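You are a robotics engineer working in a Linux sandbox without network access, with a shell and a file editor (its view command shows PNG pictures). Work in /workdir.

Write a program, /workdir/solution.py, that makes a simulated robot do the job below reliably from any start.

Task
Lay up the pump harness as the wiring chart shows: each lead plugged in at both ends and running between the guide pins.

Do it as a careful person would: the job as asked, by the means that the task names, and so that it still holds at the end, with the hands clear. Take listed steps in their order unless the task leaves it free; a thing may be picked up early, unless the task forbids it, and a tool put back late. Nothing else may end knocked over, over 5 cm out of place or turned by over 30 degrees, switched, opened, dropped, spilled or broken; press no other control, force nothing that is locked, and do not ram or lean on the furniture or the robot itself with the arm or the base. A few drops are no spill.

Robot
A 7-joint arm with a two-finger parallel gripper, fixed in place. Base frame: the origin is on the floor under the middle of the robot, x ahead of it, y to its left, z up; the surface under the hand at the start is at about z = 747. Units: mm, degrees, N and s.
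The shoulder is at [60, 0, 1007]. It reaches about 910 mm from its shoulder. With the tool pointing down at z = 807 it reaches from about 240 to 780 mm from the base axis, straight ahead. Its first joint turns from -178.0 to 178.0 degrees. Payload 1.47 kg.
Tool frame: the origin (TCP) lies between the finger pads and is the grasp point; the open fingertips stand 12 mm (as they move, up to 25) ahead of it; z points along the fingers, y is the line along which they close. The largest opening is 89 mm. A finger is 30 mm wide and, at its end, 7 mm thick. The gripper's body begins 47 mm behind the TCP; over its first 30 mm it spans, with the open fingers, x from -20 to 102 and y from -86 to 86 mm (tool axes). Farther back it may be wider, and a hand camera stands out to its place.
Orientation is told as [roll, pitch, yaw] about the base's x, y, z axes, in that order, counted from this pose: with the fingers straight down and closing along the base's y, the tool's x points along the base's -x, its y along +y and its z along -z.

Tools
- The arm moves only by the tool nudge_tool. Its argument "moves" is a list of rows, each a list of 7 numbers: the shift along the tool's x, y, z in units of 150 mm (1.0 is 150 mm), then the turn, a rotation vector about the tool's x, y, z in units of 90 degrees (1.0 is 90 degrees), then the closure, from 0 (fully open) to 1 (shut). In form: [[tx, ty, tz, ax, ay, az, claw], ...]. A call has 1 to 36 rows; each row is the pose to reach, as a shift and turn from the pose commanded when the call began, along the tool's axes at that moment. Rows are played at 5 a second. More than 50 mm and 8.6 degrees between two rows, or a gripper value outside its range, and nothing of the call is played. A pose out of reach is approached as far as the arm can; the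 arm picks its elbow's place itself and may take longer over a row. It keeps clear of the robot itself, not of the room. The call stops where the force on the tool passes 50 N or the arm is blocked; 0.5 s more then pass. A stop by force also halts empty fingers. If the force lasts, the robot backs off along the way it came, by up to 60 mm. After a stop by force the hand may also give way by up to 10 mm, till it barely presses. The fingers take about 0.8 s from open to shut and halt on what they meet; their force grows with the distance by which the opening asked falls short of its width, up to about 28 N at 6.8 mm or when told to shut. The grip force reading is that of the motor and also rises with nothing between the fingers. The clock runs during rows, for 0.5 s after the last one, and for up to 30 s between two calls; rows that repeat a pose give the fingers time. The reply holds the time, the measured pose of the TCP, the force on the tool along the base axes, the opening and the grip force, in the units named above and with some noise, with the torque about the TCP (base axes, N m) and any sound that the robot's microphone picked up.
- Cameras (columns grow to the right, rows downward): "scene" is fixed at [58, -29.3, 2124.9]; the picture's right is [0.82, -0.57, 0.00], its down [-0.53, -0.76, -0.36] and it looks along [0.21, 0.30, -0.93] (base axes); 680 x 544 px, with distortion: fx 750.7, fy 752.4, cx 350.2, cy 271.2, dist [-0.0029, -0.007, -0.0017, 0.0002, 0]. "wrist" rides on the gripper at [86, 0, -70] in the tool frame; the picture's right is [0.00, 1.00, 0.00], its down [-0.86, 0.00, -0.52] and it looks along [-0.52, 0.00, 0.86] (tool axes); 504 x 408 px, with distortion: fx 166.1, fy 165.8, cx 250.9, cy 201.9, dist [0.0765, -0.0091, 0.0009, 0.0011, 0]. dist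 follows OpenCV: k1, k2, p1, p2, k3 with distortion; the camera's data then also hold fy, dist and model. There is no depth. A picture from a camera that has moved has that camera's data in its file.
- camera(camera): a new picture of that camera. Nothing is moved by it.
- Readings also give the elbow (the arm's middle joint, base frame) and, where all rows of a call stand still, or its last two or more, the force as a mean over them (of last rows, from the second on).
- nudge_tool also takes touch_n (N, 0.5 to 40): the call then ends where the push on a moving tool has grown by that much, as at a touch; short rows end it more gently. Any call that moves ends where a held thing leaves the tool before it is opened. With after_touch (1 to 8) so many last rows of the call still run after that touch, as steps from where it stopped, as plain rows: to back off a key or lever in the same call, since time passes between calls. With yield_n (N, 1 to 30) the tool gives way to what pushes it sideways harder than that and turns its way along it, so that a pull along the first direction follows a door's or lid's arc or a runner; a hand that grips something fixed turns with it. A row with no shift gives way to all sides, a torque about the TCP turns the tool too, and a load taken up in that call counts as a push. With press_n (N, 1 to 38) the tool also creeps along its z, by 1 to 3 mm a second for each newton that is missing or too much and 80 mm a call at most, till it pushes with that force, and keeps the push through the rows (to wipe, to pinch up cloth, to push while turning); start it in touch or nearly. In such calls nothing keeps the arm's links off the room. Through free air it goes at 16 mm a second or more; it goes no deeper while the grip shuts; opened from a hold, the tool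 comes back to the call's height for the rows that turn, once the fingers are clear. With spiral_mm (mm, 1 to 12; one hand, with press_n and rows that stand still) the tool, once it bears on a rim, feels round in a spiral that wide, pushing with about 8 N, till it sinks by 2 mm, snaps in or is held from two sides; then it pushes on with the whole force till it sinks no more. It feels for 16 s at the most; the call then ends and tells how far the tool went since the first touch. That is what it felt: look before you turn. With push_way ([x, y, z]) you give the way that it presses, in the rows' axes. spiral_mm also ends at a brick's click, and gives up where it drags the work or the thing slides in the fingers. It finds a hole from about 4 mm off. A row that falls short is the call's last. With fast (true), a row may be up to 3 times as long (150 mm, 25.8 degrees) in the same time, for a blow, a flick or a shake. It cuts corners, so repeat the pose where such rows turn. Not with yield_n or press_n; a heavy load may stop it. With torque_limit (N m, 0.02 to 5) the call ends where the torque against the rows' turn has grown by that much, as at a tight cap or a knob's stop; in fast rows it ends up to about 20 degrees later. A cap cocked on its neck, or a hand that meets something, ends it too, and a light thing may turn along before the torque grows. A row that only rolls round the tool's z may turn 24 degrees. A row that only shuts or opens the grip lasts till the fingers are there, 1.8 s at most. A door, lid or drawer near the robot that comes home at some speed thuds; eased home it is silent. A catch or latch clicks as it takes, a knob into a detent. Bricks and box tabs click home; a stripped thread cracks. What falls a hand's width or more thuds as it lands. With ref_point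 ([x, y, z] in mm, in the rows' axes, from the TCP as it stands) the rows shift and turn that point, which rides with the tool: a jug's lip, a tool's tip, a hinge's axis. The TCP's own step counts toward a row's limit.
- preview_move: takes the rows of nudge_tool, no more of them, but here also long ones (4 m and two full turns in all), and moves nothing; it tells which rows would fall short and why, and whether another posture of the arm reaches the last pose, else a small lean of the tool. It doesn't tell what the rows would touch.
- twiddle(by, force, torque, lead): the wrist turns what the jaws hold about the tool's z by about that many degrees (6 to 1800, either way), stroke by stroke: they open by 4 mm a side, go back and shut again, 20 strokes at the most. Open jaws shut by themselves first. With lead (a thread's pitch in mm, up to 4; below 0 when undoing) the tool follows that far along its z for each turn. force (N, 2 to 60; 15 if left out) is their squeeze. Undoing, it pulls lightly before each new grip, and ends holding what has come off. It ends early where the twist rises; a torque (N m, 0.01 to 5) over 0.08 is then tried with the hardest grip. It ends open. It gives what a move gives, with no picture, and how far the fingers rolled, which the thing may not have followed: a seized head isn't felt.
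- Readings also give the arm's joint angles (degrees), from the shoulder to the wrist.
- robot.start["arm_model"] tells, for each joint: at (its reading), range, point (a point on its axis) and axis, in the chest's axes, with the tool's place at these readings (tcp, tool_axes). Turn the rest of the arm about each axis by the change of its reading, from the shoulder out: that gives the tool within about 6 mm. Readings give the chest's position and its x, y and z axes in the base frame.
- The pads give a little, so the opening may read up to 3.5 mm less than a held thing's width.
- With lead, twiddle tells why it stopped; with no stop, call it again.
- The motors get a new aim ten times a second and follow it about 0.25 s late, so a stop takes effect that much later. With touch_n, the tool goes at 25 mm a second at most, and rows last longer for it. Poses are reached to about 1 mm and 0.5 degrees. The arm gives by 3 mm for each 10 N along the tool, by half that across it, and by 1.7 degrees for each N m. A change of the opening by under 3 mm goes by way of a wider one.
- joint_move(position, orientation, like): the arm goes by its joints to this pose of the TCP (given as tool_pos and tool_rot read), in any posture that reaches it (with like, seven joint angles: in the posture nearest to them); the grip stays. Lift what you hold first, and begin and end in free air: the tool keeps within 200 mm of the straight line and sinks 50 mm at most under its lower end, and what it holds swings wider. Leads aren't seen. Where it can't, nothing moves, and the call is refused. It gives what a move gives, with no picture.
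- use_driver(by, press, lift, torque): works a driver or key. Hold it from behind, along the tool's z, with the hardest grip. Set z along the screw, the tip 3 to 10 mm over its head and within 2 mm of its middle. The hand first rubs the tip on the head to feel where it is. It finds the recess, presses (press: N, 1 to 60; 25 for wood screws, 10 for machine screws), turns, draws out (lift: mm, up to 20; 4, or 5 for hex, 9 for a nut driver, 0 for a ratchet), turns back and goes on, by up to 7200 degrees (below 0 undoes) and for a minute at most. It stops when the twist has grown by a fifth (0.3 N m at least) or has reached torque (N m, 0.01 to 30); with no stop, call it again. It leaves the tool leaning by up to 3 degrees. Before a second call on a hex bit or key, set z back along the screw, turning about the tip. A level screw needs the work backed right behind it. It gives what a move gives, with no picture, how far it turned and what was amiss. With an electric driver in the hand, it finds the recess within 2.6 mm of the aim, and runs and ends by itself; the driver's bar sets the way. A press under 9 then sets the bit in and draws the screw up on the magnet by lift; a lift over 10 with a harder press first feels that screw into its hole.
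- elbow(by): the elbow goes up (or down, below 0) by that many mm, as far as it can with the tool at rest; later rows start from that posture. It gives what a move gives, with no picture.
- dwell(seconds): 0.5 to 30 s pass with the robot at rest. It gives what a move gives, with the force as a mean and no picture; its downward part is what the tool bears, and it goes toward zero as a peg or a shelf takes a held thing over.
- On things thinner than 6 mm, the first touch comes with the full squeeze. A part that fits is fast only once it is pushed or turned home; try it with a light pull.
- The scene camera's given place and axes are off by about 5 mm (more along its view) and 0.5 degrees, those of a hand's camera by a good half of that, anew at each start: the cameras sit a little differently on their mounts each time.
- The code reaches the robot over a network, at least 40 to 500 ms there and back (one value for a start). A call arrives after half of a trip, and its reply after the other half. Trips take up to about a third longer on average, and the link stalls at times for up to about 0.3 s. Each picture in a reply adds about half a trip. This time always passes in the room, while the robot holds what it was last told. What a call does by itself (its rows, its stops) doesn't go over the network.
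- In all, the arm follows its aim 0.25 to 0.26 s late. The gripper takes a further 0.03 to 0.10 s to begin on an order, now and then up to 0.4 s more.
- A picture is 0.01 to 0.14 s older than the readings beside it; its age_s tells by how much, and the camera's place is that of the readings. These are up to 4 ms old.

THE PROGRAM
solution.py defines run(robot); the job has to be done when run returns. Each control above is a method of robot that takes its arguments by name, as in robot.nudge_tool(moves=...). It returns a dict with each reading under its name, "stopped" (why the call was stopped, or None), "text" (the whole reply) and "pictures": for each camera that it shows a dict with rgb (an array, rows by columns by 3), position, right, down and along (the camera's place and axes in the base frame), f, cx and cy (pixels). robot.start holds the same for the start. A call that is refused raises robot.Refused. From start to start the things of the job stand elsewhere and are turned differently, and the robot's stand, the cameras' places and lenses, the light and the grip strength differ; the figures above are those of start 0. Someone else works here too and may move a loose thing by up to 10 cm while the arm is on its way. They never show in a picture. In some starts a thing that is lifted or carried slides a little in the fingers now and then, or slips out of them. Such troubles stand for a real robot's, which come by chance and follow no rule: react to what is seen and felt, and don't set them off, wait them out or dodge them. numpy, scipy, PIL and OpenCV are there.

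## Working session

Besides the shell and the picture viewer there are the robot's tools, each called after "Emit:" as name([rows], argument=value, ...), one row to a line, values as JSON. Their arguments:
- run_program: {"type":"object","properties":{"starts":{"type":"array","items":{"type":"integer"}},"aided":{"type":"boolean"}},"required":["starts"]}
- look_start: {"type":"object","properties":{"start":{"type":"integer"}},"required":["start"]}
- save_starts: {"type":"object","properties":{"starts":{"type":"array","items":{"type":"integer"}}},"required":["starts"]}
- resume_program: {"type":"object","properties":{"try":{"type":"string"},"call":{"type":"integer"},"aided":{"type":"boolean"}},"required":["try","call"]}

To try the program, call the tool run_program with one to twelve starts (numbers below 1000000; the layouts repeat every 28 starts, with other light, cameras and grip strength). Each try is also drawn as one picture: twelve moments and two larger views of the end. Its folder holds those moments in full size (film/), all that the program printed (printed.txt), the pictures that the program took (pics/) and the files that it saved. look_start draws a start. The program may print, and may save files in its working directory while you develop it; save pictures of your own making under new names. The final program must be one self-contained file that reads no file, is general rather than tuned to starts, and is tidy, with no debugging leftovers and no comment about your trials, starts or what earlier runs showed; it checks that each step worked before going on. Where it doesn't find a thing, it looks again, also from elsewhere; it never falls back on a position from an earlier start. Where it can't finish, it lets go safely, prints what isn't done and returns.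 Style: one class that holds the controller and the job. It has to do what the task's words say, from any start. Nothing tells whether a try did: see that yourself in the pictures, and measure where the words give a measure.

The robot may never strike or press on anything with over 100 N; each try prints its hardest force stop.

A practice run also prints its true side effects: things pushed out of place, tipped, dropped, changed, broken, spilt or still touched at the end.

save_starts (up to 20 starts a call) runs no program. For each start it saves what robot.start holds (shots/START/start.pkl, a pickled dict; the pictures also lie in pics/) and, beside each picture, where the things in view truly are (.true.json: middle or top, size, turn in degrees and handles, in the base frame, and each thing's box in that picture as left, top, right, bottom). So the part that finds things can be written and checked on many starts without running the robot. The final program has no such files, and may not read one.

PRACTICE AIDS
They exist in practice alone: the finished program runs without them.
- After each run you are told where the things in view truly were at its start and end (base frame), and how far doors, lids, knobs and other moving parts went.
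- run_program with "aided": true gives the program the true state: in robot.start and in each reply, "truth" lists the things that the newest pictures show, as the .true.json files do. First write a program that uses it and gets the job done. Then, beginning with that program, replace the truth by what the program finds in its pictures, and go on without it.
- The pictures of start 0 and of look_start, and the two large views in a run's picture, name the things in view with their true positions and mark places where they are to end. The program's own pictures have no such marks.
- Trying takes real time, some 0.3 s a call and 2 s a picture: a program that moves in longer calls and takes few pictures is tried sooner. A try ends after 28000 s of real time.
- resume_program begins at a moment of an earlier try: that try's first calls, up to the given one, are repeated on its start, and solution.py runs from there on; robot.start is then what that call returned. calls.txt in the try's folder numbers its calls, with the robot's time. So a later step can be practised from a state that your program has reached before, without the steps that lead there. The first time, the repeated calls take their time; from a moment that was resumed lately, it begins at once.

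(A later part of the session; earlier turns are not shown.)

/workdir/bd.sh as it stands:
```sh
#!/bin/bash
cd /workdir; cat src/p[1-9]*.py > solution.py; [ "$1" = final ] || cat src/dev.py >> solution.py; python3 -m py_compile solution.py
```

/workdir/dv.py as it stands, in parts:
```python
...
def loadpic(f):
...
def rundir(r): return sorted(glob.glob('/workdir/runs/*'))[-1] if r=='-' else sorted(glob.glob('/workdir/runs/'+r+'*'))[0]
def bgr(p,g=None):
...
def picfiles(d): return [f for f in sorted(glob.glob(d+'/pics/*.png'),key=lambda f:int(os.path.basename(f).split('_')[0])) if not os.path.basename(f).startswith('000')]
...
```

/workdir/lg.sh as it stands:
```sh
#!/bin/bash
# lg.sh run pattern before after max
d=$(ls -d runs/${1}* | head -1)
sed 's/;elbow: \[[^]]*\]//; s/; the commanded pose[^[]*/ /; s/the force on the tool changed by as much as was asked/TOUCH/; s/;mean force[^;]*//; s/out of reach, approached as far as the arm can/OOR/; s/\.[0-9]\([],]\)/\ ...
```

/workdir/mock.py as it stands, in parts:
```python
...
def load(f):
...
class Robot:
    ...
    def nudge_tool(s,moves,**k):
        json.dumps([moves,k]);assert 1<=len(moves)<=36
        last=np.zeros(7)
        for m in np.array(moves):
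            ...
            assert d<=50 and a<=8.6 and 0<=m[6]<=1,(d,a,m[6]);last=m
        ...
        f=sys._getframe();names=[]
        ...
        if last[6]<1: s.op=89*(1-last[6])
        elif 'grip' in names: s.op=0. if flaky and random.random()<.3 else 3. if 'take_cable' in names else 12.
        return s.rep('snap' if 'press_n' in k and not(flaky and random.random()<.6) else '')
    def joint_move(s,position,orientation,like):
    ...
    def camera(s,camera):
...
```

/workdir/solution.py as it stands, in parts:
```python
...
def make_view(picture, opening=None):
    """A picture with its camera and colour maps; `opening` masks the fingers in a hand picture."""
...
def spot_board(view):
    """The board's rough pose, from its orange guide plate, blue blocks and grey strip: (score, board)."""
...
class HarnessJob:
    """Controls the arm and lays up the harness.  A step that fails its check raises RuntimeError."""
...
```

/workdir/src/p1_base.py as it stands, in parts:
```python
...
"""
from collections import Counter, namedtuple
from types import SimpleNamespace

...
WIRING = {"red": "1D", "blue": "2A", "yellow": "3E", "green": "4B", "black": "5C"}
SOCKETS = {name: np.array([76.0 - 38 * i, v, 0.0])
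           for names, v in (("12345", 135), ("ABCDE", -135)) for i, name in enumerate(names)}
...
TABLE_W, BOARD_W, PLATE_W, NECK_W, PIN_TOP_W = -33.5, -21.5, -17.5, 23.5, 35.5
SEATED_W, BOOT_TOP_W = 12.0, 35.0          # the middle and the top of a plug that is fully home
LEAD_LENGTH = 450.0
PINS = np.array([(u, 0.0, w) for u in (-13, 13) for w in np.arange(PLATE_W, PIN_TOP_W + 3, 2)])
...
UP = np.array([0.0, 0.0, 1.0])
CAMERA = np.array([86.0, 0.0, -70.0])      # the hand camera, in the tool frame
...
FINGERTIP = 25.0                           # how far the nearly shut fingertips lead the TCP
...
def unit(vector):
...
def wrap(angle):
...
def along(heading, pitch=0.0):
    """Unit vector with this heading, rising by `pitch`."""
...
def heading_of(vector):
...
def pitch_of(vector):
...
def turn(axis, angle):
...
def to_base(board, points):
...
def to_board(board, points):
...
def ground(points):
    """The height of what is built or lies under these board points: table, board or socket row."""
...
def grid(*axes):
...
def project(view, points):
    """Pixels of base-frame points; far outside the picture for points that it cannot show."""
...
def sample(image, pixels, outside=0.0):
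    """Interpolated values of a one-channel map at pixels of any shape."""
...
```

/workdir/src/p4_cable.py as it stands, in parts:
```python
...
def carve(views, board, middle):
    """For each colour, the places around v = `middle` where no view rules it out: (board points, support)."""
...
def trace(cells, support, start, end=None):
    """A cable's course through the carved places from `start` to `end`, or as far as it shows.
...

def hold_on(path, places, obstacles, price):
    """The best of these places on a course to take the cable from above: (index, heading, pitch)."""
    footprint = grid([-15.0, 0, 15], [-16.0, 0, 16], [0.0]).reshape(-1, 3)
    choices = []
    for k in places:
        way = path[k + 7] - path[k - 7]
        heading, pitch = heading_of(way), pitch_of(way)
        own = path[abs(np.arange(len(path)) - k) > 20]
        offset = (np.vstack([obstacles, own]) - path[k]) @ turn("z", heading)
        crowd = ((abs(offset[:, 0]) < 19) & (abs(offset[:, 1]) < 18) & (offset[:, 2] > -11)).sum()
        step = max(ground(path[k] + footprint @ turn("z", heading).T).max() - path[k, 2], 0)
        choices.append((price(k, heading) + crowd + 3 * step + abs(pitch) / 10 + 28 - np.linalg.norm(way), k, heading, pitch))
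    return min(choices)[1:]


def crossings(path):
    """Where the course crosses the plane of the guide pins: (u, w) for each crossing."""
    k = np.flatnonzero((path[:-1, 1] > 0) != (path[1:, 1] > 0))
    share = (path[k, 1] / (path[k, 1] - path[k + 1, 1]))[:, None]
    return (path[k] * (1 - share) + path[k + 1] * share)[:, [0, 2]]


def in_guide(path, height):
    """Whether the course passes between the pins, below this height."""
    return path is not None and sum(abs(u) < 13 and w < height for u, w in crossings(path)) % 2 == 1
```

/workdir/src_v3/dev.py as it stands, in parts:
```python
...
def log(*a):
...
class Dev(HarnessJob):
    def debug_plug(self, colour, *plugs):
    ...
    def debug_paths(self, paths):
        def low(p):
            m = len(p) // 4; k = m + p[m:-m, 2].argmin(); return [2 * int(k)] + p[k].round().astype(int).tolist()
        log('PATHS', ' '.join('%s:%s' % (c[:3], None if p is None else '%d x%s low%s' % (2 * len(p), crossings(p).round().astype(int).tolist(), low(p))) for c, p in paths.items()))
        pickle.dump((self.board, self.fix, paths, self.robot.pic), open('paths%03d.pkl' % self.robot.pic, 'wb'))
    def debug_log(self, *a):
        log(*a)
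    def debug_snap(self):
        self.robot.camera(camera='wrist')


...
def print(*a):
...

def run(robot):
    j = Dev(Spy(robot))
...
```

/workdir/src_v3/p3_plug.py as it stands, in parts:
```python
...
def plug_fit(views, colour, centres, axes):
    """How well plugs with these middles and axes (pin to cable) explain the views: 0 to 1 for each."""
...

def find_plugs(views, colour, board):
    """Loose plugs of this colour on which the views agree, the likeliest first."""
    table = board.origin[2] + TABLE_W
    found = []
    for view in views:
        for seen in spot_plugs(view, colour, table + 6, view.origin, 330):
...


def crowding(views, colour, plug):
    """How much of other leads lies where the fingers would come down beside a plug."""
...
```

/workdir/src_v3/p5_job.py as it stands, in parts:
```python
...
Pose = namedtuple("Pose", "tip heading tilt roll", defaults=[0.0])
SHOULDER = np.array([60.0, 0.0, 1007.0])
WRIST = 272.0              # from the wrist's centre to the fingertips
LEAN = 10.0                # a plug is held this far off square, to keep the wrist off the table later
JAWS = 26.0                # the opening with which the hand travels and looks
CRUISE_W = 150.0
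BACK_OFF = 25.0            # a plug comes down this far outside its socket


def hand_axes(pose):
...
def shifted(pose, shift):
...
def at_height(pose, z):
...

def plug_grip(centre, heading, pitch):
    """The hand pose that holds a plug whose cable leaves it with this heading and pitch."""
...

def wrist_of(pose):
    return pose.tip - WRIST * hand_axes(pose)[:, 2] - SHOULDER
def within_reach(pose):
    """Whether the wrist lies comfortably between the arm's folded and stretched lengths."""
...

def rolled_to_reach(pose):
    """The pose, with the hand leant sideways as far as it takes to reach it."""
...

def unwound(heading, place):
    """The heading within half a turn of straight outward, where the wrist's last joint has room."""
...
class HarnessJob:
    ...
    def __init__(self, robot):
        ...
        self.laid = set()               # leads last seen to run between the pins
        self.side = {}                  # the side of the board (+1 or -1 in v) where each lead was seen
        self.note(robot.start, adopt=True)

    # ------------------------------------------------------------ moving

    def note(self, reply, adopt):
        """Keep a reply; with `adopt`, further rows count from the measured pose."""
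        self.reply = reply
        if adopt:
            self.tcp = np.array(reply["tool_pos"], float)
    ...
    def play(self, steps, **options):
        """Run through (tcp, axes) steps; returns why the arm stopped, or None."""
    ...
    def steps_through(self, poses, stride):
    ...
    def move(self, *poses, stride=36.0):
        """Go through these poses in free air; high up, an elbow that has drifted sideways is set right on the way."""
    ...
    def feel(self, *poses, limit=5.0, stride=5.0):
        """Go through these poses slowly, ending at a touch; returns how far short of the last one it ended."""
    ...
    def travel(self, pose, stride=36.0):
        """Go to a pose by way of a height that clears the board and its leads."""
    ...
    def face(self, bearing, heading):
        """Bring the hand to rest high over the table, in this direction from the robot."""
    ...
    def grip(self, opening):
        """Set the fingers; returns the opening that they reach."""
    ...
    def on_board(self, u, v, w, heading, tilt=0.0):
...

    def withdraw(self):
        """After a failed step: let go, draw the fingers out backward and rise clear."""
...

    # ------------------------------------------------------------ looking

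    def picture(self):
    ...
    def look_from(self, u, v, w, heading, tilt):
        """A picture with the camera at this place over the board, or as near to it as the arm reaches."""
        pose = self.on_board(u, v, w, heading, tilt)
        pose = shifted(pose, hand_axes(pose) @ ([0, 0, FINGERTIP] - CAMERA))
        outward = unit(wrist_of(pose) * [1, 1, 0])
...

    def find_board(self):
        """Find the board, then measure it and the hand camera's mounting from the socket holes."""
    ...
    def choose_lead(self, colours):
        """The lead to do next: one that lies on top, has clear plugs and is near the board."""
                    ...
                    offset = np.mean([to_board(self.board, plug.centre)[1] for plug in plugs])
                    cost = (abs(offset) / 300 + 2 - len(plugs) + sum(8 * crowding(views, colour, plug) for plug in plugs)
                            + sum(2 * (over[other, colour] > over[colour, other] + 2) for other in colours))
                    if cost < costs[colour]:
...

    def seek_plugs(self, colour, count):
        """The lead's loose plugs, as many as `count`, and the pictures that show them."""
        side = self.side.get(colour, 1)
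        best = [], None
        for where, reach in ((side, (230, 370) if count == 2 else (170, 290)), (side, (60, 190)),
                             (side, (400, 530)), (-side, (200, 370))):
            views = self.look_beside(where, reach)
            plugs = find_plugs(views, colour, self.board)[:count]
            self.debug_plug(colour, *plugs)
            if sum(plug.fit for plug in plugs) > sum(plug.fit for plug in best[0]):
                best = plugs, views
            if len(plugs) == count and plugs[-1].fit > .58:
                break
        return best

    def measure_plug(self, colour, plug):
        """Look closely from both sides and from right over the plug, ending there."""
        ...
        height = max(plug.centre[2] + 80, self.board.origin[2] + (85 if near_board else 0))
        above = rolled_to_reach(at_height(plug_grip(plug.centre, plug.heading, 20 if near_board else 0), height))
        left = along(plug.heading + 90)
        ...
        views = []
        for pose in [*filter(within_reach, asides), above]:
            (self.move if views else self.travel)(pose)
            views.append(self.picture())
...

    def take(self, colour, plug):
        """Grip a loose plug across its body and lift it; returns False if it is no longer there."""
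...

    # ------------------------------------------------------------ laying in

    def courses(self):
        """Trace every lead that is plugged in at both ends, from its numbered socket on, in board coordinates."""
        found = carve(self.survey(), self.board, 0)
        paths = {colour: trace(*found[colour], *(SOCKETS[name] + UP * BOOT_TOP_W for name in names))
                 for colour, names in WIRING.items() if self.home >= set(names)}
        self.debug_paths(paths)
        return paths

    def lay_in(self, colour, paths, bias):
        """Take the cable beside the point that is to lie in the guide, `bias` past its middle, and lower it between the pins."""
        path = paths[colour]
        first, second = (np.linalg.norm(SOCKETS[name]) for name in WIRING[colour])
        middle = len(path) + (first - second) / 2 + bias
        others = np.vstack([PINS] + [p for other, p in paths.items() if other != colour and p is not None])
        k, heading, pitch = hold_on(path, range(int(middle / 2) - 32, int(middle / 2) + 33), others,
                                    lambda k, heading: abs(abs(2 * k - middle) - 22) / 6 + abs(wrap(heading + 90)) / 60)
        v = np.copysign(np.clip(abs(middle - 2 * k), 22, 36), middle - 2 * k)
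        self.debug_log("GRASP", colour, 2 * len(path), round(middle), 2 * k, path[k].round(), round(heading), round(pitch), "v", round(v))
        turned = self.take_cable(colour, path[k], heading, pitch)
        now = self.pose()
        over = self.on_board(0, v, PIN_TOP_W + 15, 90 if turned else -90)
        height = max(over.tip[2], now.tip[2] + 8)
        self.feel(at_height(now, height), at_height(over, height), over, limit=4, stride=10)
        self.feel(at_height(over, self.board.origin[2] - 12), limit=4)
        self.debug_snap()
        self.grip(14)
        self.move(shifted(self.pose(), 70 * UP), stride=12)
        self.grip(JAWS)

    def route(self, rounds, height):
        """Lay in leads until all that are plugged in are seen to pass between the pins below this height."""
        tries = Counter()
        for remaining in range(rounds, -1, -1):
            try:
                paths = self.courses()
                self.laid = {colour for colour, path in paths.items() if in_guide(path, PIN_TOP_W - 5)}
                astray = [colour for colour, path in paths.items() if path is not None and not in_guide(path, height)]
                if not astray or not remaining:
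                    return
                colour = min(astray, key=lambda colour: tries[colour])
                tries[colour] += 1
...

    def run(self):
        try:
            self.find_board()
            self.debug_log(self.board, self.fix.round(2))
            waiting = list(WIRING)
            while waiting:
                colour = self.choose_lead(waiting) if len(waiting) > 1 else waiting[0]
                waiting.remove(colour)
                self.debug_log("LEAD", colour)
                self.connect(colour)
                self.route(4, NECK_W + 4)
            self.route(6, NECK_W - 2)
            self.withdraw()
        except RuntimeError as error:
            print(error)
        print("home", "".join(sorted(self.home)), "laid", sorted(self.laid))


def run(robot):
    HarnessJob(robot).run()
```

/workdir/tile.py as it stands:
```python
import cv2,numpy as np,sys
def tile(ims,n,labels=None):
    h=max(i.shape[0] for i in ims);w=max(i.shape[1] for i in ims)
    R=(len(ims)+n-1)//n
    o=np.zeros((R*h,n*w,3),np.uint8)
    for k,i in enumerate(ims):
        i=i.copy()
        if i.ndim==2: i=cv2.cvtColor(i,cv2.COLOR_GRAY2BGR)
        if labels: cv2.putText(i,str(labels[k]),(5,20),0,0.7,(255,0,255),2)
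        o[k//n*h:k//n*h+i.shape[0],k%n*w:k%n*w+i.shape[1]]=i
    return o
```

```bash
cd /workdir && W=150 ./lg.sh 020_start9 'GRASP yellow' 0 9 3 | sed 's/ \[[-0-9 ]*\]$//'; W=150 ./lg.sh 020_start10 'GRASP (yellow|red)' 0 9 6 | sed 's/ \[[-0-9 ]*\]$//' | grep -E 'GRASP|touch'
```

```text
GRASP yellow 452 216 194 [76. -6. 85.] -65 -17 v 22
  . 318 659s 8  P: [478 92 948];F: [0 0 0];op: 26.2
  . 319 661s 8  P: [554 37 917];F: [0 -0 0];op: 26.2
  . 320 663s 2  P: [554 37 917];F: [0 0 -0];op: 18.0
  . 321 666s 9 {'touch_n': 3} P: [554 37 877];F: [0 -0 0];op: 18.0
  . 322 667s 2  P: [553 37 876];F: [-0 -0 1];op: 3.1
  . 323 673s 14 {'touch_n': 4} P: [473 72 848];F: [-0 0 -0];op: 3.1
  . 324 677s 13 {'touch_n': 4} P: [475 71 787];F: [-0 0 3];op: 3.1
  . 326 679s 2  P: [475 71 786];F: [-0 0 1];op: 14.3
  . 327 682s 7  P: [475 72 856];F: [0 0 -0];op: 14.6
--
GRASP yellow 454 235 214 [ 70. -10.  61.] -90 -7 v 22
  . 340 706s 10  P: [479 3 947];F: [0 -0 -0];op: 26.2
  . 341 709s 10  P: [545 36 893];F: [-0 0 0];op: 26.2
  . 342 710s 2  P: [545 36 893];F: [-0 -0 -0];op: 18.2
  . 343 713s 8 {'touch_n': 3} P: [545 36 855];F: [0 0 0];op: 18.2
  . 344 715s 2  P: [545 37 855];F: [0 -0 0];op: 3.2
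  . 345 720s 11 {'touch_n': 4} P: [475 71 848];F: [-0 0 0];op: 3.2
  . 346 723s 13 {'touch_n': 4} P: [475 71 787];F: [1 1 1];op: 3.2
  . 348 725s 2  P: [475 71 786];F: [-0 -0 1];op: 14.4
  . 349 728s 7  P: [475 72 856];F: [0 0 -0];op: 14.4
--
GRASP yellow 454 199 222 [ 66. -16.  59.] -97 -3 v -23
  . 362 751s 11  P: [479 2 948];F: [0 -0 0];op: 26.3
  . 363 754s 10  P: [540 33 892];F: [0 0 0];op: 26.3
  . 364 756s 2  P: [540 33 892];F: [0 -0 0];op: 18.3
  . 365 758s 8 {'touch_n': 3} P: [541 32 852];F: [0 -0 1];op: 18.3
  . 366 760s 2  P: [541 32 852];F: [-0 0 0];op: 3.3
  . 367 765s 10 {'touch_n': 4} P: [474 26 849];F: [0 -0 0];op: 3.3
  . 368 768s 13 {'touch_n': 4} P: [475 27 786];F: [-0 -0 2];op: 3.3
  . 370 771s 2  P: [474 27 786];F: [-1 -0 0];op: 14.1
  . 371 773s 7  P: [475 27 855];F: [0 0 -0];op: 14.1
GRASP red 462 238 218 [ 23.  35. -14.] -108 -20 v 22
  . 363 594s 9 {'touch_n': 3} P: [446 27 782];F: [-0 -0 0];op: 17.9;stopped in row 9: TOUCH
  . 365 600s 13 {'touch_n': 4} P: [423 22 849];F: [0 0 -0];op: 3.3
  . 366 603s 13 {'touch_n': 4} P: [424 22 787];F: [-0 0 1];op: 3.3
GRASP yellow 456 218 254 [ 48. -91.  11.] -103 -9 v -36
  . 601 982s 8 {'touch_n': 3} P: [472 -94 805];F: [-0 0 0];op: 18.2
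  . 603 989s 14 {'touch_n': 4} P: [425 -36 849];F: [0 -0 0];op: 2.8
  . 604 992s 13 {'touch_n': 4} P: [424 -35 787];F: [-0 -1 0];op: 2.8
GRASP yellow 456 236 262 [ 50. -93.  14.] -112 6 v -26
  . 623 1020s 9 {'touch_n': 3} P: [474 -91 806];F: [-0 0 0];op: 17.4
  . 625 1028s 15 {'touch_n': 4} P: [424 -27 849];F: [-0 0 0];op: 3.5
  . 626 1031s 13 {'touch_n': 4} P: [424 -25 786];F: [-0 -0 1];op: 3.5
GRASP yellow 454 217 194 [28. -3. 53.] -38 -15 v 23
  . 793 1267s 8 {'touch_n': 3} P: [459 -7 846];F: [-0 -0 0];op: 17.4
  . 795 1271s 12 {'touch_n': 4} P: [425 23 848];F: [-0 0 -0];op: 3.3
  . 796 1275s 13 {'touch_n': 4} P: [424 23 789];F: [-0 0 1];op: 3.3;stopped in row 13: TOUCH
GRASP yellow 454 235 212 [ 35. -15.  40.] -63 -11 v 23
  . 816 1303s 9 {'touch_n': 3} P: [461 -19 833];F: [-0 0 -0];op: 17.5
  . 818 1308s 9 {'touch_n': 4} P: [425 23 849];F: [0 0 -0];op: 3.5
  . 819 1311s 13 {'touch_n': 4} P: [425 22 789];F: [-0 0 3];op: 3.5
```

```bash
cd /workdir && python3 - <<'E'
from dv import *
d=rundir('020_start9');fs=picfiles(d)
ims=[]
for n in (83,89,95):
    p=loadpic(fs[n-1]);ims.append(cv2.resize(bgr(p)[60:300,130:380],None,fx=2,fy=2,interpolation=cv2.INTER_CUBIC))
for n in (85,91,97):
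    p=loadpic(fs[n-1]);ims.append(cv2.resize(bgr(p)[20:260,130:380],None,fx=2,fy=2,interpolation=cv2.INTER_CUBIC))
cv2.imwrite('v/a.png',tile(ims,3))
E
```

```text
(no output)
```

View /workdir/v/a.png

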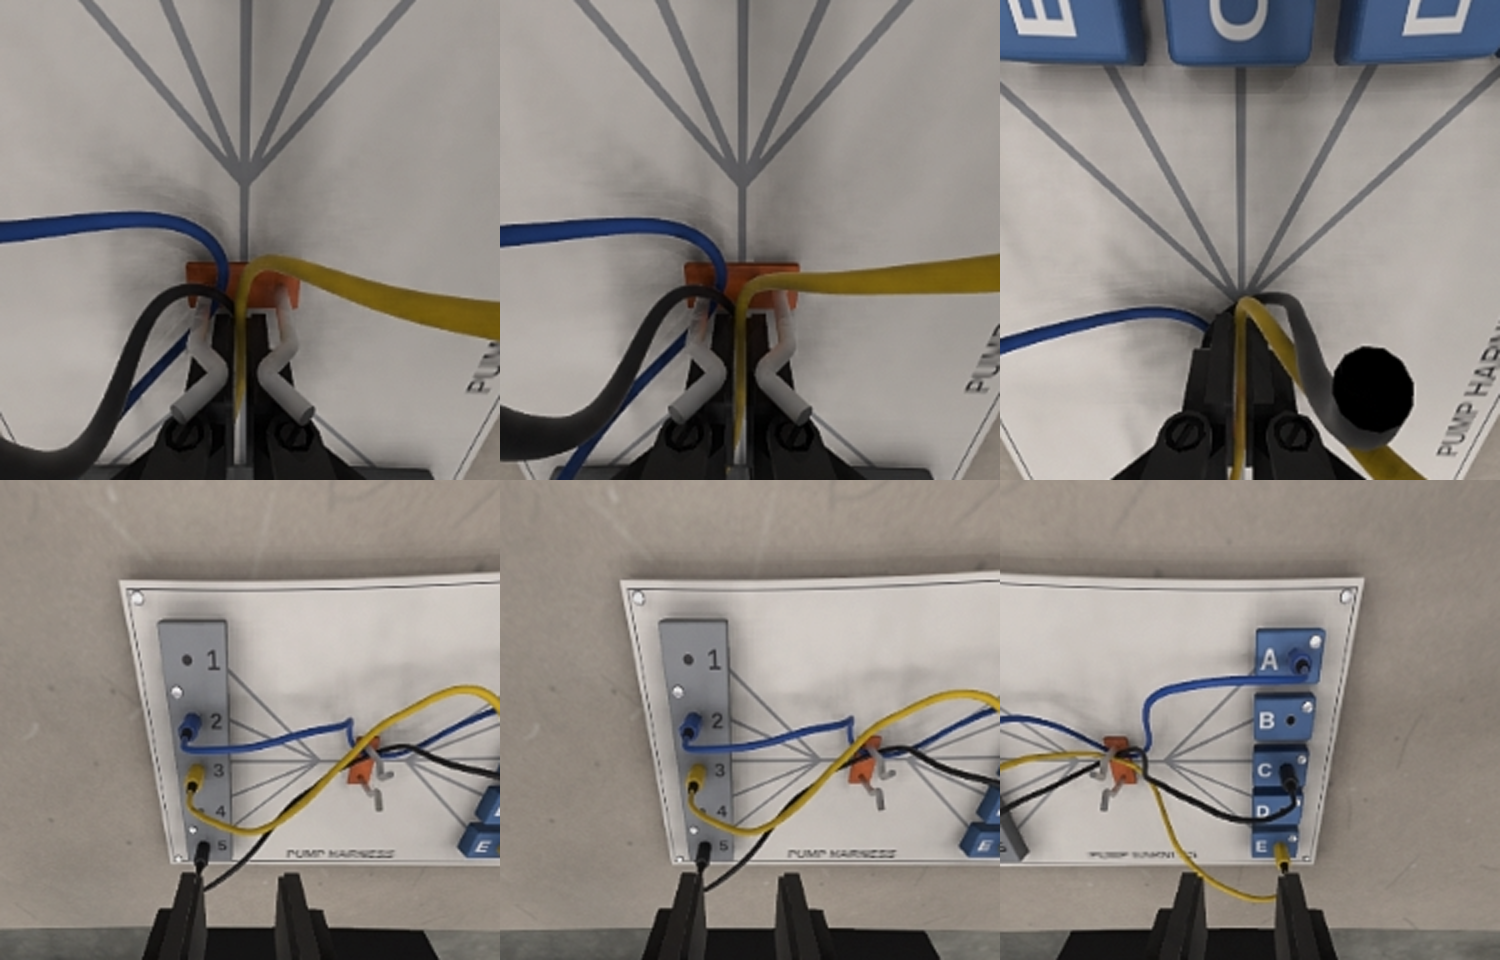

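```bash
cd /workdir && python3 - <<'E'
def sub(p,a,b,new):
    i=p.index(a); j=p.index(b,i) if b else len(p)
    return p[:i]+new+p[j:]
# ---- plugs
p=open('src/p3_plug.py').read()
p=sub(p,'def crowding(',None,'''def crowding(views, colour, centre, heading, scale=1.0):
    """How much of other leads lies where the fingers would come down beside a plug."""
    s, t = scale * grid(np.arange(-12, 23, 2.0), [-17.0, -14, -11, -8, 8, 11, 14, 17]).reshape(-1, 2).T
    points = centre + np.outer(s, along(heading)) + np.outer(t, along(heading + 90)) - 4 * UP
    return min(sum(sample(view.colour[other], project(view, points)).mean() for other in WIRING if other != colour)
               + 1 - sample(view.clear, project(view, points)).mean() for view in views)


''')
p=p.replace('''def find_plugs(views, colour, board):
    """Loose plugs of this colour on which the views agree, the likeliest first."""
    table = board.origin[2] + TABLE_W
    found = []
''','''def find_plugs(views, colour, board, known=()):
    """Loose plugs of this colour on which the views agree, with those `known` already, the likeliest first."""
    table = board.origin[2] + TABLE_W
    found = list(known)
''')
open('src/p3_plug.py','w').write(p)

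# ---- cables
p=open('src/p4_cable.py').read()
p=sub(p,'def hold_on(','def crossings(','''def hold_on(path, places, obstacles, price):
    """The best of these places on a course to take the cable from above: (index, heading, pitch)."""
    footprint = grid([-15.0, 0, 15], [-16.0, 0, 16], [0.0]).reshape(-1, 3)
    points, choices = path[:, :3], []
    for k in places:
        if not 7 <= k < len(path) - 7 or path[k - 4:k + 5, 3].mean() < .66:
            continue
        way = points[k + 7] - points[k - 7]
        heading, pitch = heading_of(way), pitch_of(way)

        def within(things, length, width):
            offset = (things - points[k]) @ turn("z", heading)
            return ((abs(offset[:, 0]) < length) & (abs(offset[:, 1]) < width) & (offset[:, 2] > -11)).sum()

        own = points[abs(np.arange(len(path)) - k) > 20]
        crowd = within(np.vstack([obstacles, own]), 19, 18) + 2 * within(PINS, 22, 23)
        step = max(ground(points[k] + footprint @ turn("z", heading).T).max() - points[k, 2], 0)
        doubt = 20 * (1 - path[k - 4:k + 5, 3].mean()) + abs(pitch) / 10 + 28 - np.linalg.norm(way)
        choices.append((price(k, heading) + crowd + 3 * step + doubt, k, heading, pitch))
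    if not choices:
        raise RuntimeError("no stretch of the cable shows well enough to grip")
    return min(choices)[1:]


''')
p=sub(p,'def in_guide(',None,'''def in_guide(path, height):
    """Whether the course shows over a lead's whole length and passes between the pins, below this height."""
    if path is None or abs(2 * len(path) - LEAD_LENGTH) > 55 or 2 * (path[8:-8, 3] < .45).sum() > 45:
        return False
    return sum(abs(u) < 14.5 and w < height for u, w in crossings(path)) % 2 == 1


''')
open('src/p4_cable.py','w').write(p)

# ---- job
p=open('src/p5_job.py').read()
p=p.replace("LEAN = 10.0 ","LEAN = 5.0  ")
p=p.replace("BACK_OFF = 25.0            # a plug comes down this far outside its socket\n",
"""BACK_OFF = 25.0            # a plug comes down this far outside its socket
HANG_W = 385.0             # a lead held by one plug at this height hangs clear of the table
""")
p=sub(p,'def plug_grip(','def wrist_of(','''def plug_grip(centre, heading, pitch, depth):
    """The hand pose that holds a plug whose cable leaves it with this heading and pitch, reaching `depth` past its axis."""
    return Pose(centre + 5.5 * along(heading, pitch) - depth * along(heading, pitch + 90), heading, pitch - LEAN)


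def hand_points(board, pose, x, y, z):
    """Board coordinates of a grid of points given in the tool's axes, from the fingertips."""
    return to_board(board, pose.tip + grid(x, y, z).reshape(-1, 3) @ hand_axes(pose).T)


''')
p=sub(p,'def rolled_to_reach(','def unwound(','''def reachable(pose):
    """The pose, moved toward or away from the robot as far as it takes to reach it."""
    outward = unit(wrist_of(pose) * [1, 1, 0])
    poses = (shifted(pose, sign * size * outward) for size in range(0, 300, 10) for sign in (1, -1))
    return next(filter(within_reach, poses), pose)


def leant(board, pose, tilts=(0,)):
    """The pose, with the hand leant as little as it takes to reach it and to keep off the chart behind the board."""
    def serves(pose):
        corners = hand_points(board, pose, [-20, 102], [-90, 90], [-72])
        return within_reach(pose) and (corners[:, 0] < 207 + .35 * corners[:, 2]).all()

    leans = sorted(grid(tilts, np.arange(-30, 31, 2.0)).reshape(-1, 2), key=np.linalg.norm)
    poses = [pose._replace(tilt=pose.tilt + tilt, roll=roll) for tilt, roll in leans]
    return next(filter(serves, poses), None) or next(filter(within_reach, poses), pose)


''')
p=p.replace('''        self.side = {}                  # the side of the board (+1 or -1 in v) where each lead was seen
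''','''        self.side = {}                  # the side of the board (+1 or -1 in v) where each lead was seen
        self.depth = 0.0                # how far the fingertips reach past the axis of the held plug
        self.heard = set()              # "snap" as a plug goes home, "pop" as one is pulled out
        self.surveys = 0
''')
p=p.replace('''        self.reply = reply
        if adopt:''','''        if reply is not self.reply:
            self.heard |= {sound for sound in ("snap", "pop") if re.search(rf"heard:.*\\b{sound}\\b", reply["text"])}
        self.reply = reply
        if adopt:''')
p=p.replace("        self.note(robot.start, adopt=True)","        self.reply = robot.start\n        self.note(robot.start, adopt=True)")
p=sub(p,'    def withdraw(','    # ------------------------------------------------------------ looking','''    def rise(self, height):
        self.move(reachable(shifted(self.pose(), height * UP)), stride=16)

    def put_down(self):
        """Lower what the fingers hold, let go and rise."""
        now = self.pose()
        over_board = (abs(to_board(self.board, now.tip)[:2]) < [135, 195]).all()
        self.feel(at_height(now, self.board.origin[2] + (PIN_TOP_W + 10 if over_board else TABLE_W + 5)), limit=4)
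        self.grip(18)
        self.rise(70)
        self.grip(JAWS)

    def withdraw(self):
        """Let go, draw the fingers out backward and come to rest clear of everything."""
        self.note(self.reply, adopt=True)
        self.grip(max(self.reply["opening"], 18))
        now = self.pose()
        if now.tip[2] < self.board.origin[2] + CRUISE_W - 5:
            back = shifted(now, -35 * self.axes[:, 2])
            self.play(self.steps_through([back, reachable(at_height(back, self.board.origin[2] + CRUISE_W))], 15))
        self.grip(JAWS)
        self.face(heading_of(self.board.origin - SHOULDER), self.board.yaw)

''')
p=sub(p,'''        pose = shifted(pose, hand_axes(pose) @ ([0, 0, FINGERTIP]''','    def find_board(','''        self.travel(reachable(shifted(pose, hand_axes(pose) @ ([0, 0, FINGERTIP] - CAMERA))))
        return self.picture()

    def survey(self, middle=0.0):
        """Pictures from above the corners and the centre of the bench around v = `middle`, each time a little different."""
        self.surveys += 1
        sway = (-15, 0, 15)[self.surveys % 3]
        v = (105 + sway) * (np.sign(to_board(self.board, self.tcp)[1] - middle) or 1)
        return [self.look_from(u, middle + v, w, 0, tilt) for u, v, w, tilt in
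                ((-50 + sway, v, 250, 28), (125, v, 250, 10), (45 - sway, 0, 235, 16), (125, -v, 250, 10), (-50 + sway, -v, 250, 28))]

    def look_beside(self, side, reach=(230, 370), tilt=12):
        """Pictures of the bench on one side of the board."""
        return [self.look_from(-35, side * v, 245, 0, tilt) for v in reach]

''')
p=p.replace('''cost = (abs(offset) / 300 + 2 - len(plugs) + sum(8 * crowding(views, colour, plug) for plug in plugs)''','''cost = (abs(offset) / 300 + 2 - len(plugs)
                            + sum(8 * crowding(views, colour, plug.centre, plug.heading) for plug in plugs)''')
p=sub(p,'    def seek_plugs(','    def measure_plug(','''    def seek_plugs(self, colour, count):
        """The lead's loose plugs, as many as `count`, and the pictures taken to find them."""
        side = self.side.get(colour, 1)
        plugs, views = [], []
        for reach, tilt in (((230, 370) if count == 2 else (170, 290), 12), ((90, -30), 14), ((110, 250), 30),
                            ((400, 530), 20), ((-150, -300), 20)):
            views += self.look_beside(side, reach, tilt)
            plugs = find_plugs(views[-2:], colour, self.board, plugs)[:count]
            self.debug_plug(colour, *plugs)
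            if len(plugs) == count and plugs[-1].fit > .58:
                break
        return plugs, views

''')
p=p.replace("above = rolled_to_reach(at_height(plug_grip(plug.centre, plug.heading, 20 if near_board else 0), height))",
 "above = reachable(leant(self.board, at_height(plug_grip(plug.centre, plug.heading, 15 if near_board else -5, 0), height)))")
p=p.replace('''        for pose in [*filter(within_reach, asides), above]:
''','''        for pose in [*(reachable(leant(self.board, pose)) for pose in asides), above]:
''')
p=sub(p,'    def take(','    # ------------------------------------------------------------ laying in','''    def holds_plug(self):
        return 10.3 < self.reply["opening"] < 13.5

    def take(self, colour, plug):
        """Grip a loose plug across its body, as deeply as the ground allows, and lift it."""
        plug = self.measure_plug(colour, plug)
        if plug.fit < .5:
            raise RuntimeError("the plug does not show from close by")
        corners = hand_points(self.board, plug_grip(plug.centre, plug.heading, plug.pitch, 0), [-15, 0, 15], [-16, 16], [0])
        depth = min((corners[:, 2] - ground(corners)).min() - .7, 7)
        if depth < 1.5 or not -25 < plug.pitch < 60:
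            raise RuntimeError("the plug lies too awkwardly to grip")
        pose = leant(self.board, plug_grip(plug.centre, plug.heading, plug.pitch, depth))
        self.grip(18)
        self.move(shifted(pose, -45 * hand_axes(pose)[:, 2]))
        self.feel(pose)
        self.depth = (plug.centre - self.pose().tip) @ along(plug.heading, plug.pitch + 90)
        self.debug_log("DEPTH", round(depth, 1), round(self.depth, 1), pose.roll)
        if self.depth < .5:
            raise RuntimeError("the fingers met something beside the plug")
        self.grip(0)
        if not self.holds_plug():
            raise RuntimeError("the fingers did not close on the plug alone")
        self.rise(100)

    def free_spot(self, views, colour, name, other):
        """Where a plug can lie clear beyond socket `name`, its lead drawn out straight from `other`: (place, heading)."""
        lane = heading_of(SOCKETS[name] - SOCKETS[other])
        choices = []
        for swing in range(-24, 25, 3):
            place = SOCKETS[other] + 392 * along(lane + swing) + (TABLE_W + 6) * UP
            spot, heading = to_base(self.board, place), self.board.yaw + lane + swing + 180
            if abs(place[0]) < 120:
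                choices.append((abs(swing) / 12 + 20 * crowding(views, colour, spot, heading, 2), swing, spot, heading))
        self.debug_log("SPOT", [(round(c[0], 1), c[1]) for c in choices], to_board(self.board, min(choices)[2]).round())
        return min(choices)[2:]

    def socket_pose(self, name, lift, back=0.0):
        """The hand pose with the held plug `lift` above home and `back` outside it, swung toward the robot as reach asks."""
        side = np.sign(SOCKETS[name][1])
        centre = to_base(self.board, SOCKETS[name] + UP * SEATED_W)
        poses = [plug_grip(centre, self.board.yaw - side * (90 - swing), 90, self.depth) for swing in range(6, 48, 2)]
        pose = next((pose for pose in poses if within_reach(shifted(pose, -BACK_OFF * along(pose.heading)))), poses[-1])
        return shifted(pose, lift * UP - back * along(pose.heading))

    def drape(self, name, spot):
        """Lift the held plug till its lead hangs free, land the other plug on `spot`, and lead on to above socket `name`."""
        height = self.board.origin[2] + HANG_W
        over = at_height(self.socket_pose(name, 0), self.board.origin[2] + CRUISE_W - 15)._replace(tilt=50.0)
        headings = over.heading + np.linspace(0, 1, 10) * wrap(self.board.yaw - over.heading)
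        poses = [at_height(Pose(spot - 75 * along(heading), heading, 50.0), height) for heading in headings]
        hanging = next(filter(within_reach, poses), reachable(poses[-1]))
        self.move(reachable(at_height(self.pose(), height)._replace(tilt=50.0, roll=0.0)), stride=28)
        self.debug_snap("scene")
        self.move(hanging, stride=20)
        self.debug_snap("scene")
        self.move(over, stride=20)

    def lift_over(self, name, other):
        """Bring the held plug above socket `name`, lifting its cable over what stands on the board."""
        start = at_height(self.pose(), self.board.origin[2] + CRUISE_W - 15)._replace(roll=0.0)
        over = at_height(self.socket_pose(name, 0), start.tip[2])._replace(tilt=20.0)
        if other in self.home:
            inward = to_base(self.board, SOCKETS[other]) - start.tip
            start = shifted(start, unit(inward * [1, 1, 0]) * max(np.hypot(*inward[:2]) - 320, 0))
            span = np.linalg.norm(SOCKETS[name] - SOCKETS[other])
            over = at_height(over, self.board.origin[2] + SEATED_W + np.sqrt(max(350 ** 2 - span ** 2, 140 ** 2)))
        self.move(reachable(start), reachable(over), stride=28)

    def lay_out(self, spot, heading):
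        """Set the held plug down on a spot, its cable leaving with this heading."""
        pose = leant(self.board, plug_grip(spot + 25 * UP, heading, 0, self.depth))
        self.travel(shifted(pose, 130 * UP + 70 * along(heading)), stride=24)
        self.feel(pose, limit=4, stride=10)
        self.put_down()

    def push_home(self, name, spiral):
        """From beside the socket, set the held plug on its hole and press it in."""
        hover = self.socket_pose(name, 14.5)
        if self.feel(self.socket_pose(name, 16.5, BACK_OFF), self.socket_pose(name, 16.5)) > 4:
            return
        self.feel(hover)
        self.play([(self.tcp, self.axes)] * 3, press_n=20, spiral_mm=spiral, push_way=(-self.axes[2]).tolist())
        if "snap" not in self.heard and self.holds_plug() and self.pose().tip[2] < hover.tip[2] - 8:
            self.feel(shifted(self.pose(), -7 * UP), limit=22, stride=1)

    def leave_socket(self, name):
        self.grip(20)
        self.move(self.socket_pose(name, 9, 40), stride=15)
        self.grip(JAWS)

    def press_in(self, name):
        """Grip whatever plug stands in this socket and press it fully home; notes whether there is one."""
        self.depth = 7.0
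        self.travel(self.socket_pose(name, 9, 40))
        self.grip(22)
        self.feel(self.socket_pose(name, 6))
        self.grip(0)
        self.home.discard(name)
        if self.reply["opening"] > 10.3 and self.feel(self.socket_pose(name, -14), limit=22, stride=1) > 5:
            self.home.add(name)
        self.leave_socket(name)

    def plug_in(self, name):
        """Insert the held plug from above its socket; returns whether it snapped home."""
        self.move(self.socket_pose(name, 75, BACK_OFF), self.socket_pose(name, 50, BACK_OFF), stride=28)
        for spiral in (5, 9):
            if not self.holds_plug():
                raise RuntimeError("the plug slipped from the fingers")
            self.heard.discard("snap")
            self.push_home(name, spiral)
            if "snap" in self.heard:
                self.home.add(name)
                self.leave_socket(name)
                return True
            self.debug_snap()
            if not self.holds_plug():
                self.leave_socket(name)
                self.press_in(name)
                return name in self.home
            self.move(shifted(self.pose(), 20 * UP), self.socket_pose(name, 40, BACK_OFF), stride=8)
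        return False

    def take_cable(self, place, heading, pitch):
        """Grip a cable at a place on its course, given in board coordinates; returns whether the hand is turned round."""
        turned = abs(wrap(self.board.yaw + heading - heading_of(to_base(self.board, place) - SHOULDER))) > 115
        pose = self.on_board(*place[:2], max(place[2] - 6, ground(place)), heading + 180 * turned,
                             float(np.clip(-pitch if turned else pitch, -20, 20)))
        pose = leant(self.board, pose, np.arange(-20, 31, 5.0))
        self.travel(shifted(pose, -40 * hand_axes(pose)[:, 2]))
        self.grip(18)
        self.feel(pose)
        if not 1 < self.grip(0) < 5.5:
            raise RuntimeError("the fingers did not close on the cable alone")
        return turned

    def tease_out(self, colour, plugs, spot, heading, reach):
        """Move a plug that cannot be gripped toward a clear spot, by its cable, taken about `reach` from it."""
        anchors = [SOCKETS[name] + UP * BOOT_TOP_W for name in WIRING[colour] if name in self.home]
        ends = [to_board(self.board, plug.centre + 23 * along(plug.heading, plug.pitch)) for plug in plugs[:1]] + anchors
        if not ends:
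            raise RuntimeError("the lead was not found")
        middle = np.mean(ends, axis=0)[1] if plugs else -.6 * anchors[0][1]
        found = carve(self.survey(middle), self.board, middle)
        path = trace(*found[colour], *ends)
        if path is None:
            raise RuntimeError("the cable could not be followed")
        path, hidden = (path, 0) if plugs else (path[::-1], max(LEAD_LENGTH - 2 * len(path), 0))
        others = np.vstack([cells[support > .8][::3] for other, (cells, support) in found.items() if other != colour])
        k, way, pitch = hold_on(path, range(11, 110), others, lambda k, _: abs(hidden + 2 * k - reach) / 8)
        tail = hidden + 2 * k
        self.debug_log("TEASE", 2 * len(path), tail, path[k].round(1), round(way), round(pitch), to_board(self.board, spot).round())

        def slack(pose):
            """The pose, drawn in toward the plug that is home as far as the cable asks."""
            for anchor in anchors:
                offset = pose.tip - to_base(self.board, anchor)
                pose = shifted(pose, -offset * max(1 - max(LEAD_LENGTH - tail - 45, 80) / np.linalg.norm(offset), 0))
            return reachable(pose)

        heading += 180 * self.take_cable(path[k, :3], way, pitch)
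        lifted = shifted(self.pose(), (tail + 70) * UP)._replace(roll=0.0)
        hanging = at_height(Pose(spot, heading, 0.0), lifted.tip[2])
        toward = unit((to_base(self.board, anchors[0] if anchors else [0, 0, 0]) - spot) * [1, 1, 0])
        trailing = at_height(shifted(hanging, (tail + 23) * toward), self.board.origin[2] + PIN_TOP_W + 15)
        self.feel(*map(slack, (lifted, hanging, trailing)), limit=4, stride=10)
        self.put_down()

    def ends_for(self, colour, plug, plugs):
        """The socket for this plug, the lead's other socket, and whether the lead has yet to be brought across the board."""
        number, letter = WIRING[colour]
        if number in self.home or letter in self.home:
            return (letter, number, False) if number in self.home else (number, letter, False)
        v = to_board(self.board, plug.centre)[1]
        mate = max((to_board(self.board, other.centre)[1] for other in plugs), key=lambda other: abs(other - v))
        across = abs(mate - v) > 200 and v * np.sign(mate - v) < 175
        self.side[colour] = 1 if (mate - v if across else v) > 0 else -1
        return *(letter, number)[::self.side[colour]], not across

    def connect(self, colour):
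        """Plug in whichever ends of the lead are loose, first the far row's, which draws the lead across the board."""
        failed, reaches, straightened = [], cycle((30, 110, 60, 170)), False
        for _ in range(10):
            empty = [name for name in WIRING[colour] if name not in self.home]
            if not empty:
                return
            try:
                plugs, views = self.seek_plugs(colour, len(empty))
                untried = [plug for plug in plugs if all(np.linalg.norm(plug.centre - place) > 8 for place in failed)]
                if not untried:
                    failed = []
                    name = empty[len(empty) == 2 and self.side.get(colour, 1) < 0]
                    spot = self.free_spot(views, colour, name, WIRING[colour].replace(name, ""))
                    self.tease_out(colour, plugs, *spot, next(reaches))
                    continue
                plug = min(untried, key=lambda plug: 8 * crowding(views, colour, plug.centre, plug.heading)
                           + np.linalg.norm(plug.centre - self.board.origin) / 300)
                name, other, hang = self.ends_for(colour, plug, plugs)
                failed.append(plug.centre)
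                self.take(colour, plug)
                failed = []
                if hang:
                    self.drape(name, self.free_spot(views, colour, other, name)[0])
                else:
                    self.lift_over(name, other)
                way = to_base(self.board, SOCKETS[other]) - plug.centre
                curled = other in self.home and (abs(wrap(plug.heading - heading_of(way))) > 75 or np.linalg.norm(way) < 200)
                if curled and not straightened:
                    straightened = True
                elif self.plug_in(name) or not self.holds_plug():
                    continue
                self.debug_log("LAYOUT", curled)
                self.lay_out(*self.free_spot(views, colour, name, other))
            except RuntimeError as error:
                print(f"{colour}: {error}")
                self.debug_snap()
                self.withdraw()

''')
p=sub(p,'    def courses(','    def route(','''    def courses(self):
        """Check that the plugs are still home; trace every lead that has both in, from its numbered socket on."""
        views = self.survey()
        popped = "pop" in self.heard
        self.heard.discard("pop")
        for colour, names in WIRING.items():
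            for name in sorted(self.home & set(names)):
                centres = to_base(self.board, SOCKETS[name] + np.outer(SEATED_W + np.arange(-2, 9, 2), UP))
                fit = plug_fit(views, colour, centres, np.tile(UP, (len(centres), 1))).max()
                if popped or fit < .12:
                    self.debug_log("PRESS", name, popped, fit)
                    self.press_in(name)
        found = carve(views, self.board, 0)
        paths = {colour: trace(*found[colour], *(SOCKETS[name] + UP * BOOT_TOP_W for name in names))
                 for colour, names in WIRING.items() if self.home >= set(names)}
        self.debug_paths(paths)
        return paths

    def lay_in(self, colour, paths, bias):
        """Take the cable beside the point that is to lie in the guide, `bias` past its middle, and lower it between the pins."""
        path = paths[colour]
        first, second = (np.linalg.norm(SOCKETS[name]) for name in WIRING[colour])
        middle = len(path) + (first - second) / 2 + bias
        others = np.vstack([PINS] + [p[:, :3] for other, p in paths.items() if other != colour and p is not None])
        k, heading, pitch = hold_on(path, range(int(middle / 2) - 36, int(middle / 2) + 37), others,
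                                    lambda k, heading: abs(abs(2 * k - middle) - 22) / 6 + abs(wrap(heading + 90)) / 60)
        v = np.copysign(np.clip(abs(middle - 2 * k), 22, 36), middle - 2 * k)
        self.debug_log("GRASP", colour, 2 * len(path), round(middle), 2 * k, path[k].round(1), round(heading), round(pitch), "v", round(v))
        heading = 90 if self.take_cable(path[k, :3], heading, pitch) else -90
        now = self.pose()
        over = self.on_board(0, v, PIN_TOP_W + 15, heading)
        height = max(over.tip[2], now.tip[2] + 8)
        self.feel(reachable(at_height(now, height)), at_height(over, height), over, limit=4, stride=10)

        # Let go under the bend of the pin toward which the cable springs, or it may jump out through the neck.
        if self.feel(self.on_board(0, v, -12, heading), limit=4) < 25:
            self.feel(shifted(self.pose(), np.copysign(8, path[int(middle / 2), 0]) * along(self.board.yaw)), limit=4)
        self.debug_snap()
        self.grip(14)
        self.rise(70)
        self.grip(JAWS)

''')
p=sub(p,'    def run(self):','def run(robot)','''    def run(self):
        try:
            self.find_board()
            self.debug_log(self.board, self.fix.round(2))
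            for _ in range(3):
                waiting = [colour for colour, names in WIRING.items() if not self.home >= set(names)]
                while waiting:
                    begun = [colour for colour in waiting if self.home & set(WIRING[colour])]
                    colour = (begun or waiting)[0] if begun or len(waiting) == 1 else self.choose_lead(waiting)
                    waiting.remove(colour)
                    self.debug_log("LEAD", colour)
                    self.connect(colour)
                    self.route(4, NECK_W + 4)
                self.route(6, NECK_W - 2)
                if len(self.laid) == len(WIRING):
                    break
            self.withdraw()
        except RuntimeError as error:
            print(error)
        print("home", "".join(sorted(self.home)), "laid", sorted(self.laid))


''')
open('src/p5_job.py','w').write(p)
p=open('src/p1_base.py').read()
p=p.replace("from collections import Counter, namedtuple\n","import re\nfrom collections import Counter, namedtuple\nfrom itertools import cycle\n")
open('src/p1_base.py','w').write(p)
p=open('src/dev.py').read()
p=p.replace("def debug_snap(self):\n        self.robot.camera(camera='wrist')","def debug_snap(self, camera='wrist'):\n        self.robot.camera(camera=camera)")
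p=sub(p,"        def low(p):","        pickle.dump((self.board, self.fix, paths","""        log('PATHS', ' | '.join('%s:%s' % (c[:3], None if p is None else '%d x%s u%d' % (2 * len(p), crossings(p).round().astype(int).tolist(), 2 * (p[8:-8, 3] < .45).sum())) for c, p in paths.items()))
""")
open('src/dev.py','w').write(p)
E
sed -i "s/s.rep('snap' if/s.rep('heard: snap' if/" mock.py
grep -h "heard" runs/020_start16/log.txt | sed 's/.*\(heard[^;[]*\).*/\1/' | sort | uniq -c
./bd.sh && time python3 mock.py 020_start9 && grep -v '^  \.' /tmp/mock/log.txt | cut -c1-200 | head -50
```

```text
      2 heard: pop 
     10 heard: snap
home 235ACE laid []
time 1373.1000000000004
namespace(origin=array([474.96797729,  49.90633282, 773.29463944]), yaw=-0.03028229816931189) [-0.06  0.14  0.    1.04  3.04  0.98]
OVER Counter() {'red': 100.0, 'blue': np.float64(1.0836220876515323), 'yellow': np.float64(1.3764067440505396), 'green': 100.0, 'black': 100.0}
OVER Counter({('green', 'red'): 19}) {'red': np.float64(4.014603714416689), 'blue': np.float64(1.0836220876515323), 'yellow': np.float64(1.3764067440505396), 'green': np.float64(1.4446914044748702), '
LEAD black
PLUG black fit 0.86 at [-115.  259.  -27.] h -10 p -6
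PLUG black fit 0.86 at [-121.  214.  -28.] h -8 p -2
PLUG black fit 0.91 at [-121.  215.  -27.] h -8 p 0
PLUG black fit 0.93 at [-121.  215.  -26.] h -8 p -7
PLUG black fit 0.93 at [-121.  215.  -27.] h -8 p -6
DEPTH 4.0 4.0 0.0
SPOT [(np.float32(2.0), -24), (np.float32(1.8), -21), (np.float32(1.5), -18), (np.float32(1.2), -15), (np.float32(1.0), -12), (np.float32(0.8), -9), (np.float32(0.5), -6), (np.float32(0.2), -3), (np.f
PLUG black fit 0.45 at [-121.  216.  -28.] h -15 p 10
PLUG black fit 0.52 at [   8. -178.  -26.] h 96 p 17
PLUG black fit 0.92 at [-120.  214.  -28.] h -6 p -0
PLUG black fit 0.91 at [-121.  215.  -27.] h -8 p 0
PLUG black fit 0.93 at [-121.  215.  -26.] h -8 p -7
PLUG black fit 0.93 at [-121.  215.  -27.] h -8 p -6
DEPTH 4.0 4.0 0.0
PATHS bla:None
OVER Counter() {'red': 100.0, 'blue': np.float64(1.0836220876515323), 'yellow': np.float64(1.3764067440505396), 'green': 100.0}
OVER Counter({('green', 'red'): 19}) {'red': np.float64(4.014603714416689), 'blue': np.float64(1.0836220876515323), 'yellow': np.float64(1.3764067440505396), 'green': np.float64(1.4446914044748702)}
LEAD blue
PLUG blue fit 0.62 at [-170. -222.  -28.] h -16 p 8
PLUG blue fit 0.60 at [-179. -265.  -28.] h -14 p 8
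PLUG blue fit 0.97 at [-170. -223.  -27.] h -11 p 0
PLUG blue fit 0.97 at [-170. -223.  -27.] h -11 p -4
PLUG blue fit 0.97 at [-170. -223.  -27.] h -11 p -5
DEPTH 4.0 4.0 0.0
SPOT [(np.float32(2.0), -24), (np.float32(1.8), -21), (np.float32(1.5), -18), (np.float32(1.2), -15), (np.float32(1.0), -12), (np.float32(0.8), -9), (np.float32(0.5), -6), (np.float32(0.2), -3), (np.f
PLUG blue fit 0.95 at [ -59. -204.  -23.] h 39 p 29
PLUG blue fit 0.54 at [ -61. -206.  -27.] h 42 p 0
PLUG blue fit 0.93 at [ -58. -204.  -22.] h 40 p 25
PLUG blue fit 0.94 at [ -59. -204.  -23.] h 40 p 28
DEPTH 7 7.0 0.0
PATHS blu:None | bla:None
OVER Counter({('green', 'red'): 19}) {'red': np.float64(4.014603714416689), 'yellow': 100.0, 'green': np.float64(1.4446914044748702)}
OVER Counter() {'red': np.float64(4.014603714416689), 'yellow': np.float64(1.3764067440505396), 'green': np.float64(1.4446914044748702)}
LEAD yellow
PLUG yellow fit 0.99 at [ -44. -392.  -26.] h -13 p 1
PLUG yellow fit 0.99 at [ -54. -434.  -26.] h -12 p 1
PLUG yellow fit 0.99 at [ -45. -392.  -27.] h -13 p 0
PLUG yellow fit 0.99 at [ -44. -392.  -27.] h -15 p 4
PLUG yellow fit 0.99 at [ -44. -392.  -27.] h -15 p 5
DEPTH 4.0 4.0 0.0
SPOT [(np.float32(0.0), 0), (np.float32(0.2), 3), (np.float32(0.5), 6), (np.float32(0.8), 9), (np.float32(1.0), 12), (np.float32(1.2), 15), (np.float32(1.5), 18), (np.float32(1.8), 21), (np.float32(2.
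PLUG yellow fit 1.00 at [ -54. -435.  -27.] h -12 p 2
PLUG yellow fit 0.99 at [ -55. -434.  -27.] h -14 p 0
PLUG yellow fit 0.99 at [ -55. -434.  -26.] h -15 p 5
PLUG yellow fit 0.99 at [ -55. -434.  -27.] h -15 p 7
DEPTH 4.0 4.0 0.0
real	0m57.441s
user	1m2.348s
sys	0m2.500s
```

```bash
cd /workdir && (timeout 500 python3 mock.py 020_start16 3 | sort | uniq -c | tail -20) && python3 - <<'E'
import runpy,json,glob,numpy as np
from types import SimpleNamespace as NS
S=runpy.run_path('/workdir/solution.py');g=NS(**S)
T=json.load(open(glob.glob('/workdir/shots/1/pics/*scene*.true.json')[0]));print([t['name'] for t in (T if isinstance(T,list) else T['things'])][:30])
import pickle
for s in (0,1,3,7,13,18,21,22,25,26):
    st=pickle.load(open(f'/workdir/shots/{s}/start.pkl','rb'))
    sc,b=max((g.spot_board(v) for v in (g.make_view(st['pictures']['scene']),g.make_view(st['pictures']['wrist'],88))),key=lambda x:x[0])
    if sc<.33: print(s,'none');continue
    j=g.HarnessJob.__new__(g.HarnessJob);j.board=b;j.depth=4
    print(s,round(np.hypot(*b.origin[:2])),b.yaw,[round(90-abs(g.wrap(j.socket_pose(n,0).heading-b.yaw))) for n in '12345ABCDE'])
E
```

```text
      2 blue: the cable could not be followed
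      2 blue: the fingers did not close on the plug alone
      2 blue: the plug does not show from close by
     13 green: the cable could not be followed
      1 green: the fingers did not close on the plug alone
     13 green: the plug does not show from close by
      1 home 235ABCE laid ['black']
      2 red: the cable could not be followed
      2 red: the fingers did not close on the plug alone
      1 time 1928.1000000000051
      2 yellow: the cable could not be followed
      3 yellow: the fingers did not close on the plug alone
['red harness lead', 'red harness plug', 'red harness plug', 'blue harness lead', 'blue harness plug', 'blue harness plug', 'yellow harness lead', 'yellow harness plug', 'yellow harness plug', 'green harness lead', 'green harness plug', 'green harness plug', 'black harness lead', 'black harness plug', 'black harness plug']
0 none
1 585 45.0 [34, 30, 26, 22, 18, 6, 6, 6, 6, 6]
3 582 43.5 [12, 6, 6, 6, 6, 20, 14, 10, 6, 6]
7 577 43.5 [10, 6, 6, 6, 6, 20, 14, 10, 6, 6]
13 581 42.0 [26, 20, 16, 10, 6, 8, 6, 6, 6, 6]
18 none
21 549 39.0 [32, 28, 24, 18, 14, 6, 6, 6, 6, 6]
22 568 43.5 [10, 6, 6, 6, 6, 18, 12, 8, 6, 6]
25 607 45.0 [24, 20, 14, 8, 6, 16, 10, 6, 6, 6]
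26 532 43.5 [26, 20, 16, 12, 6, 6, 6, 6, 6, 6]
```

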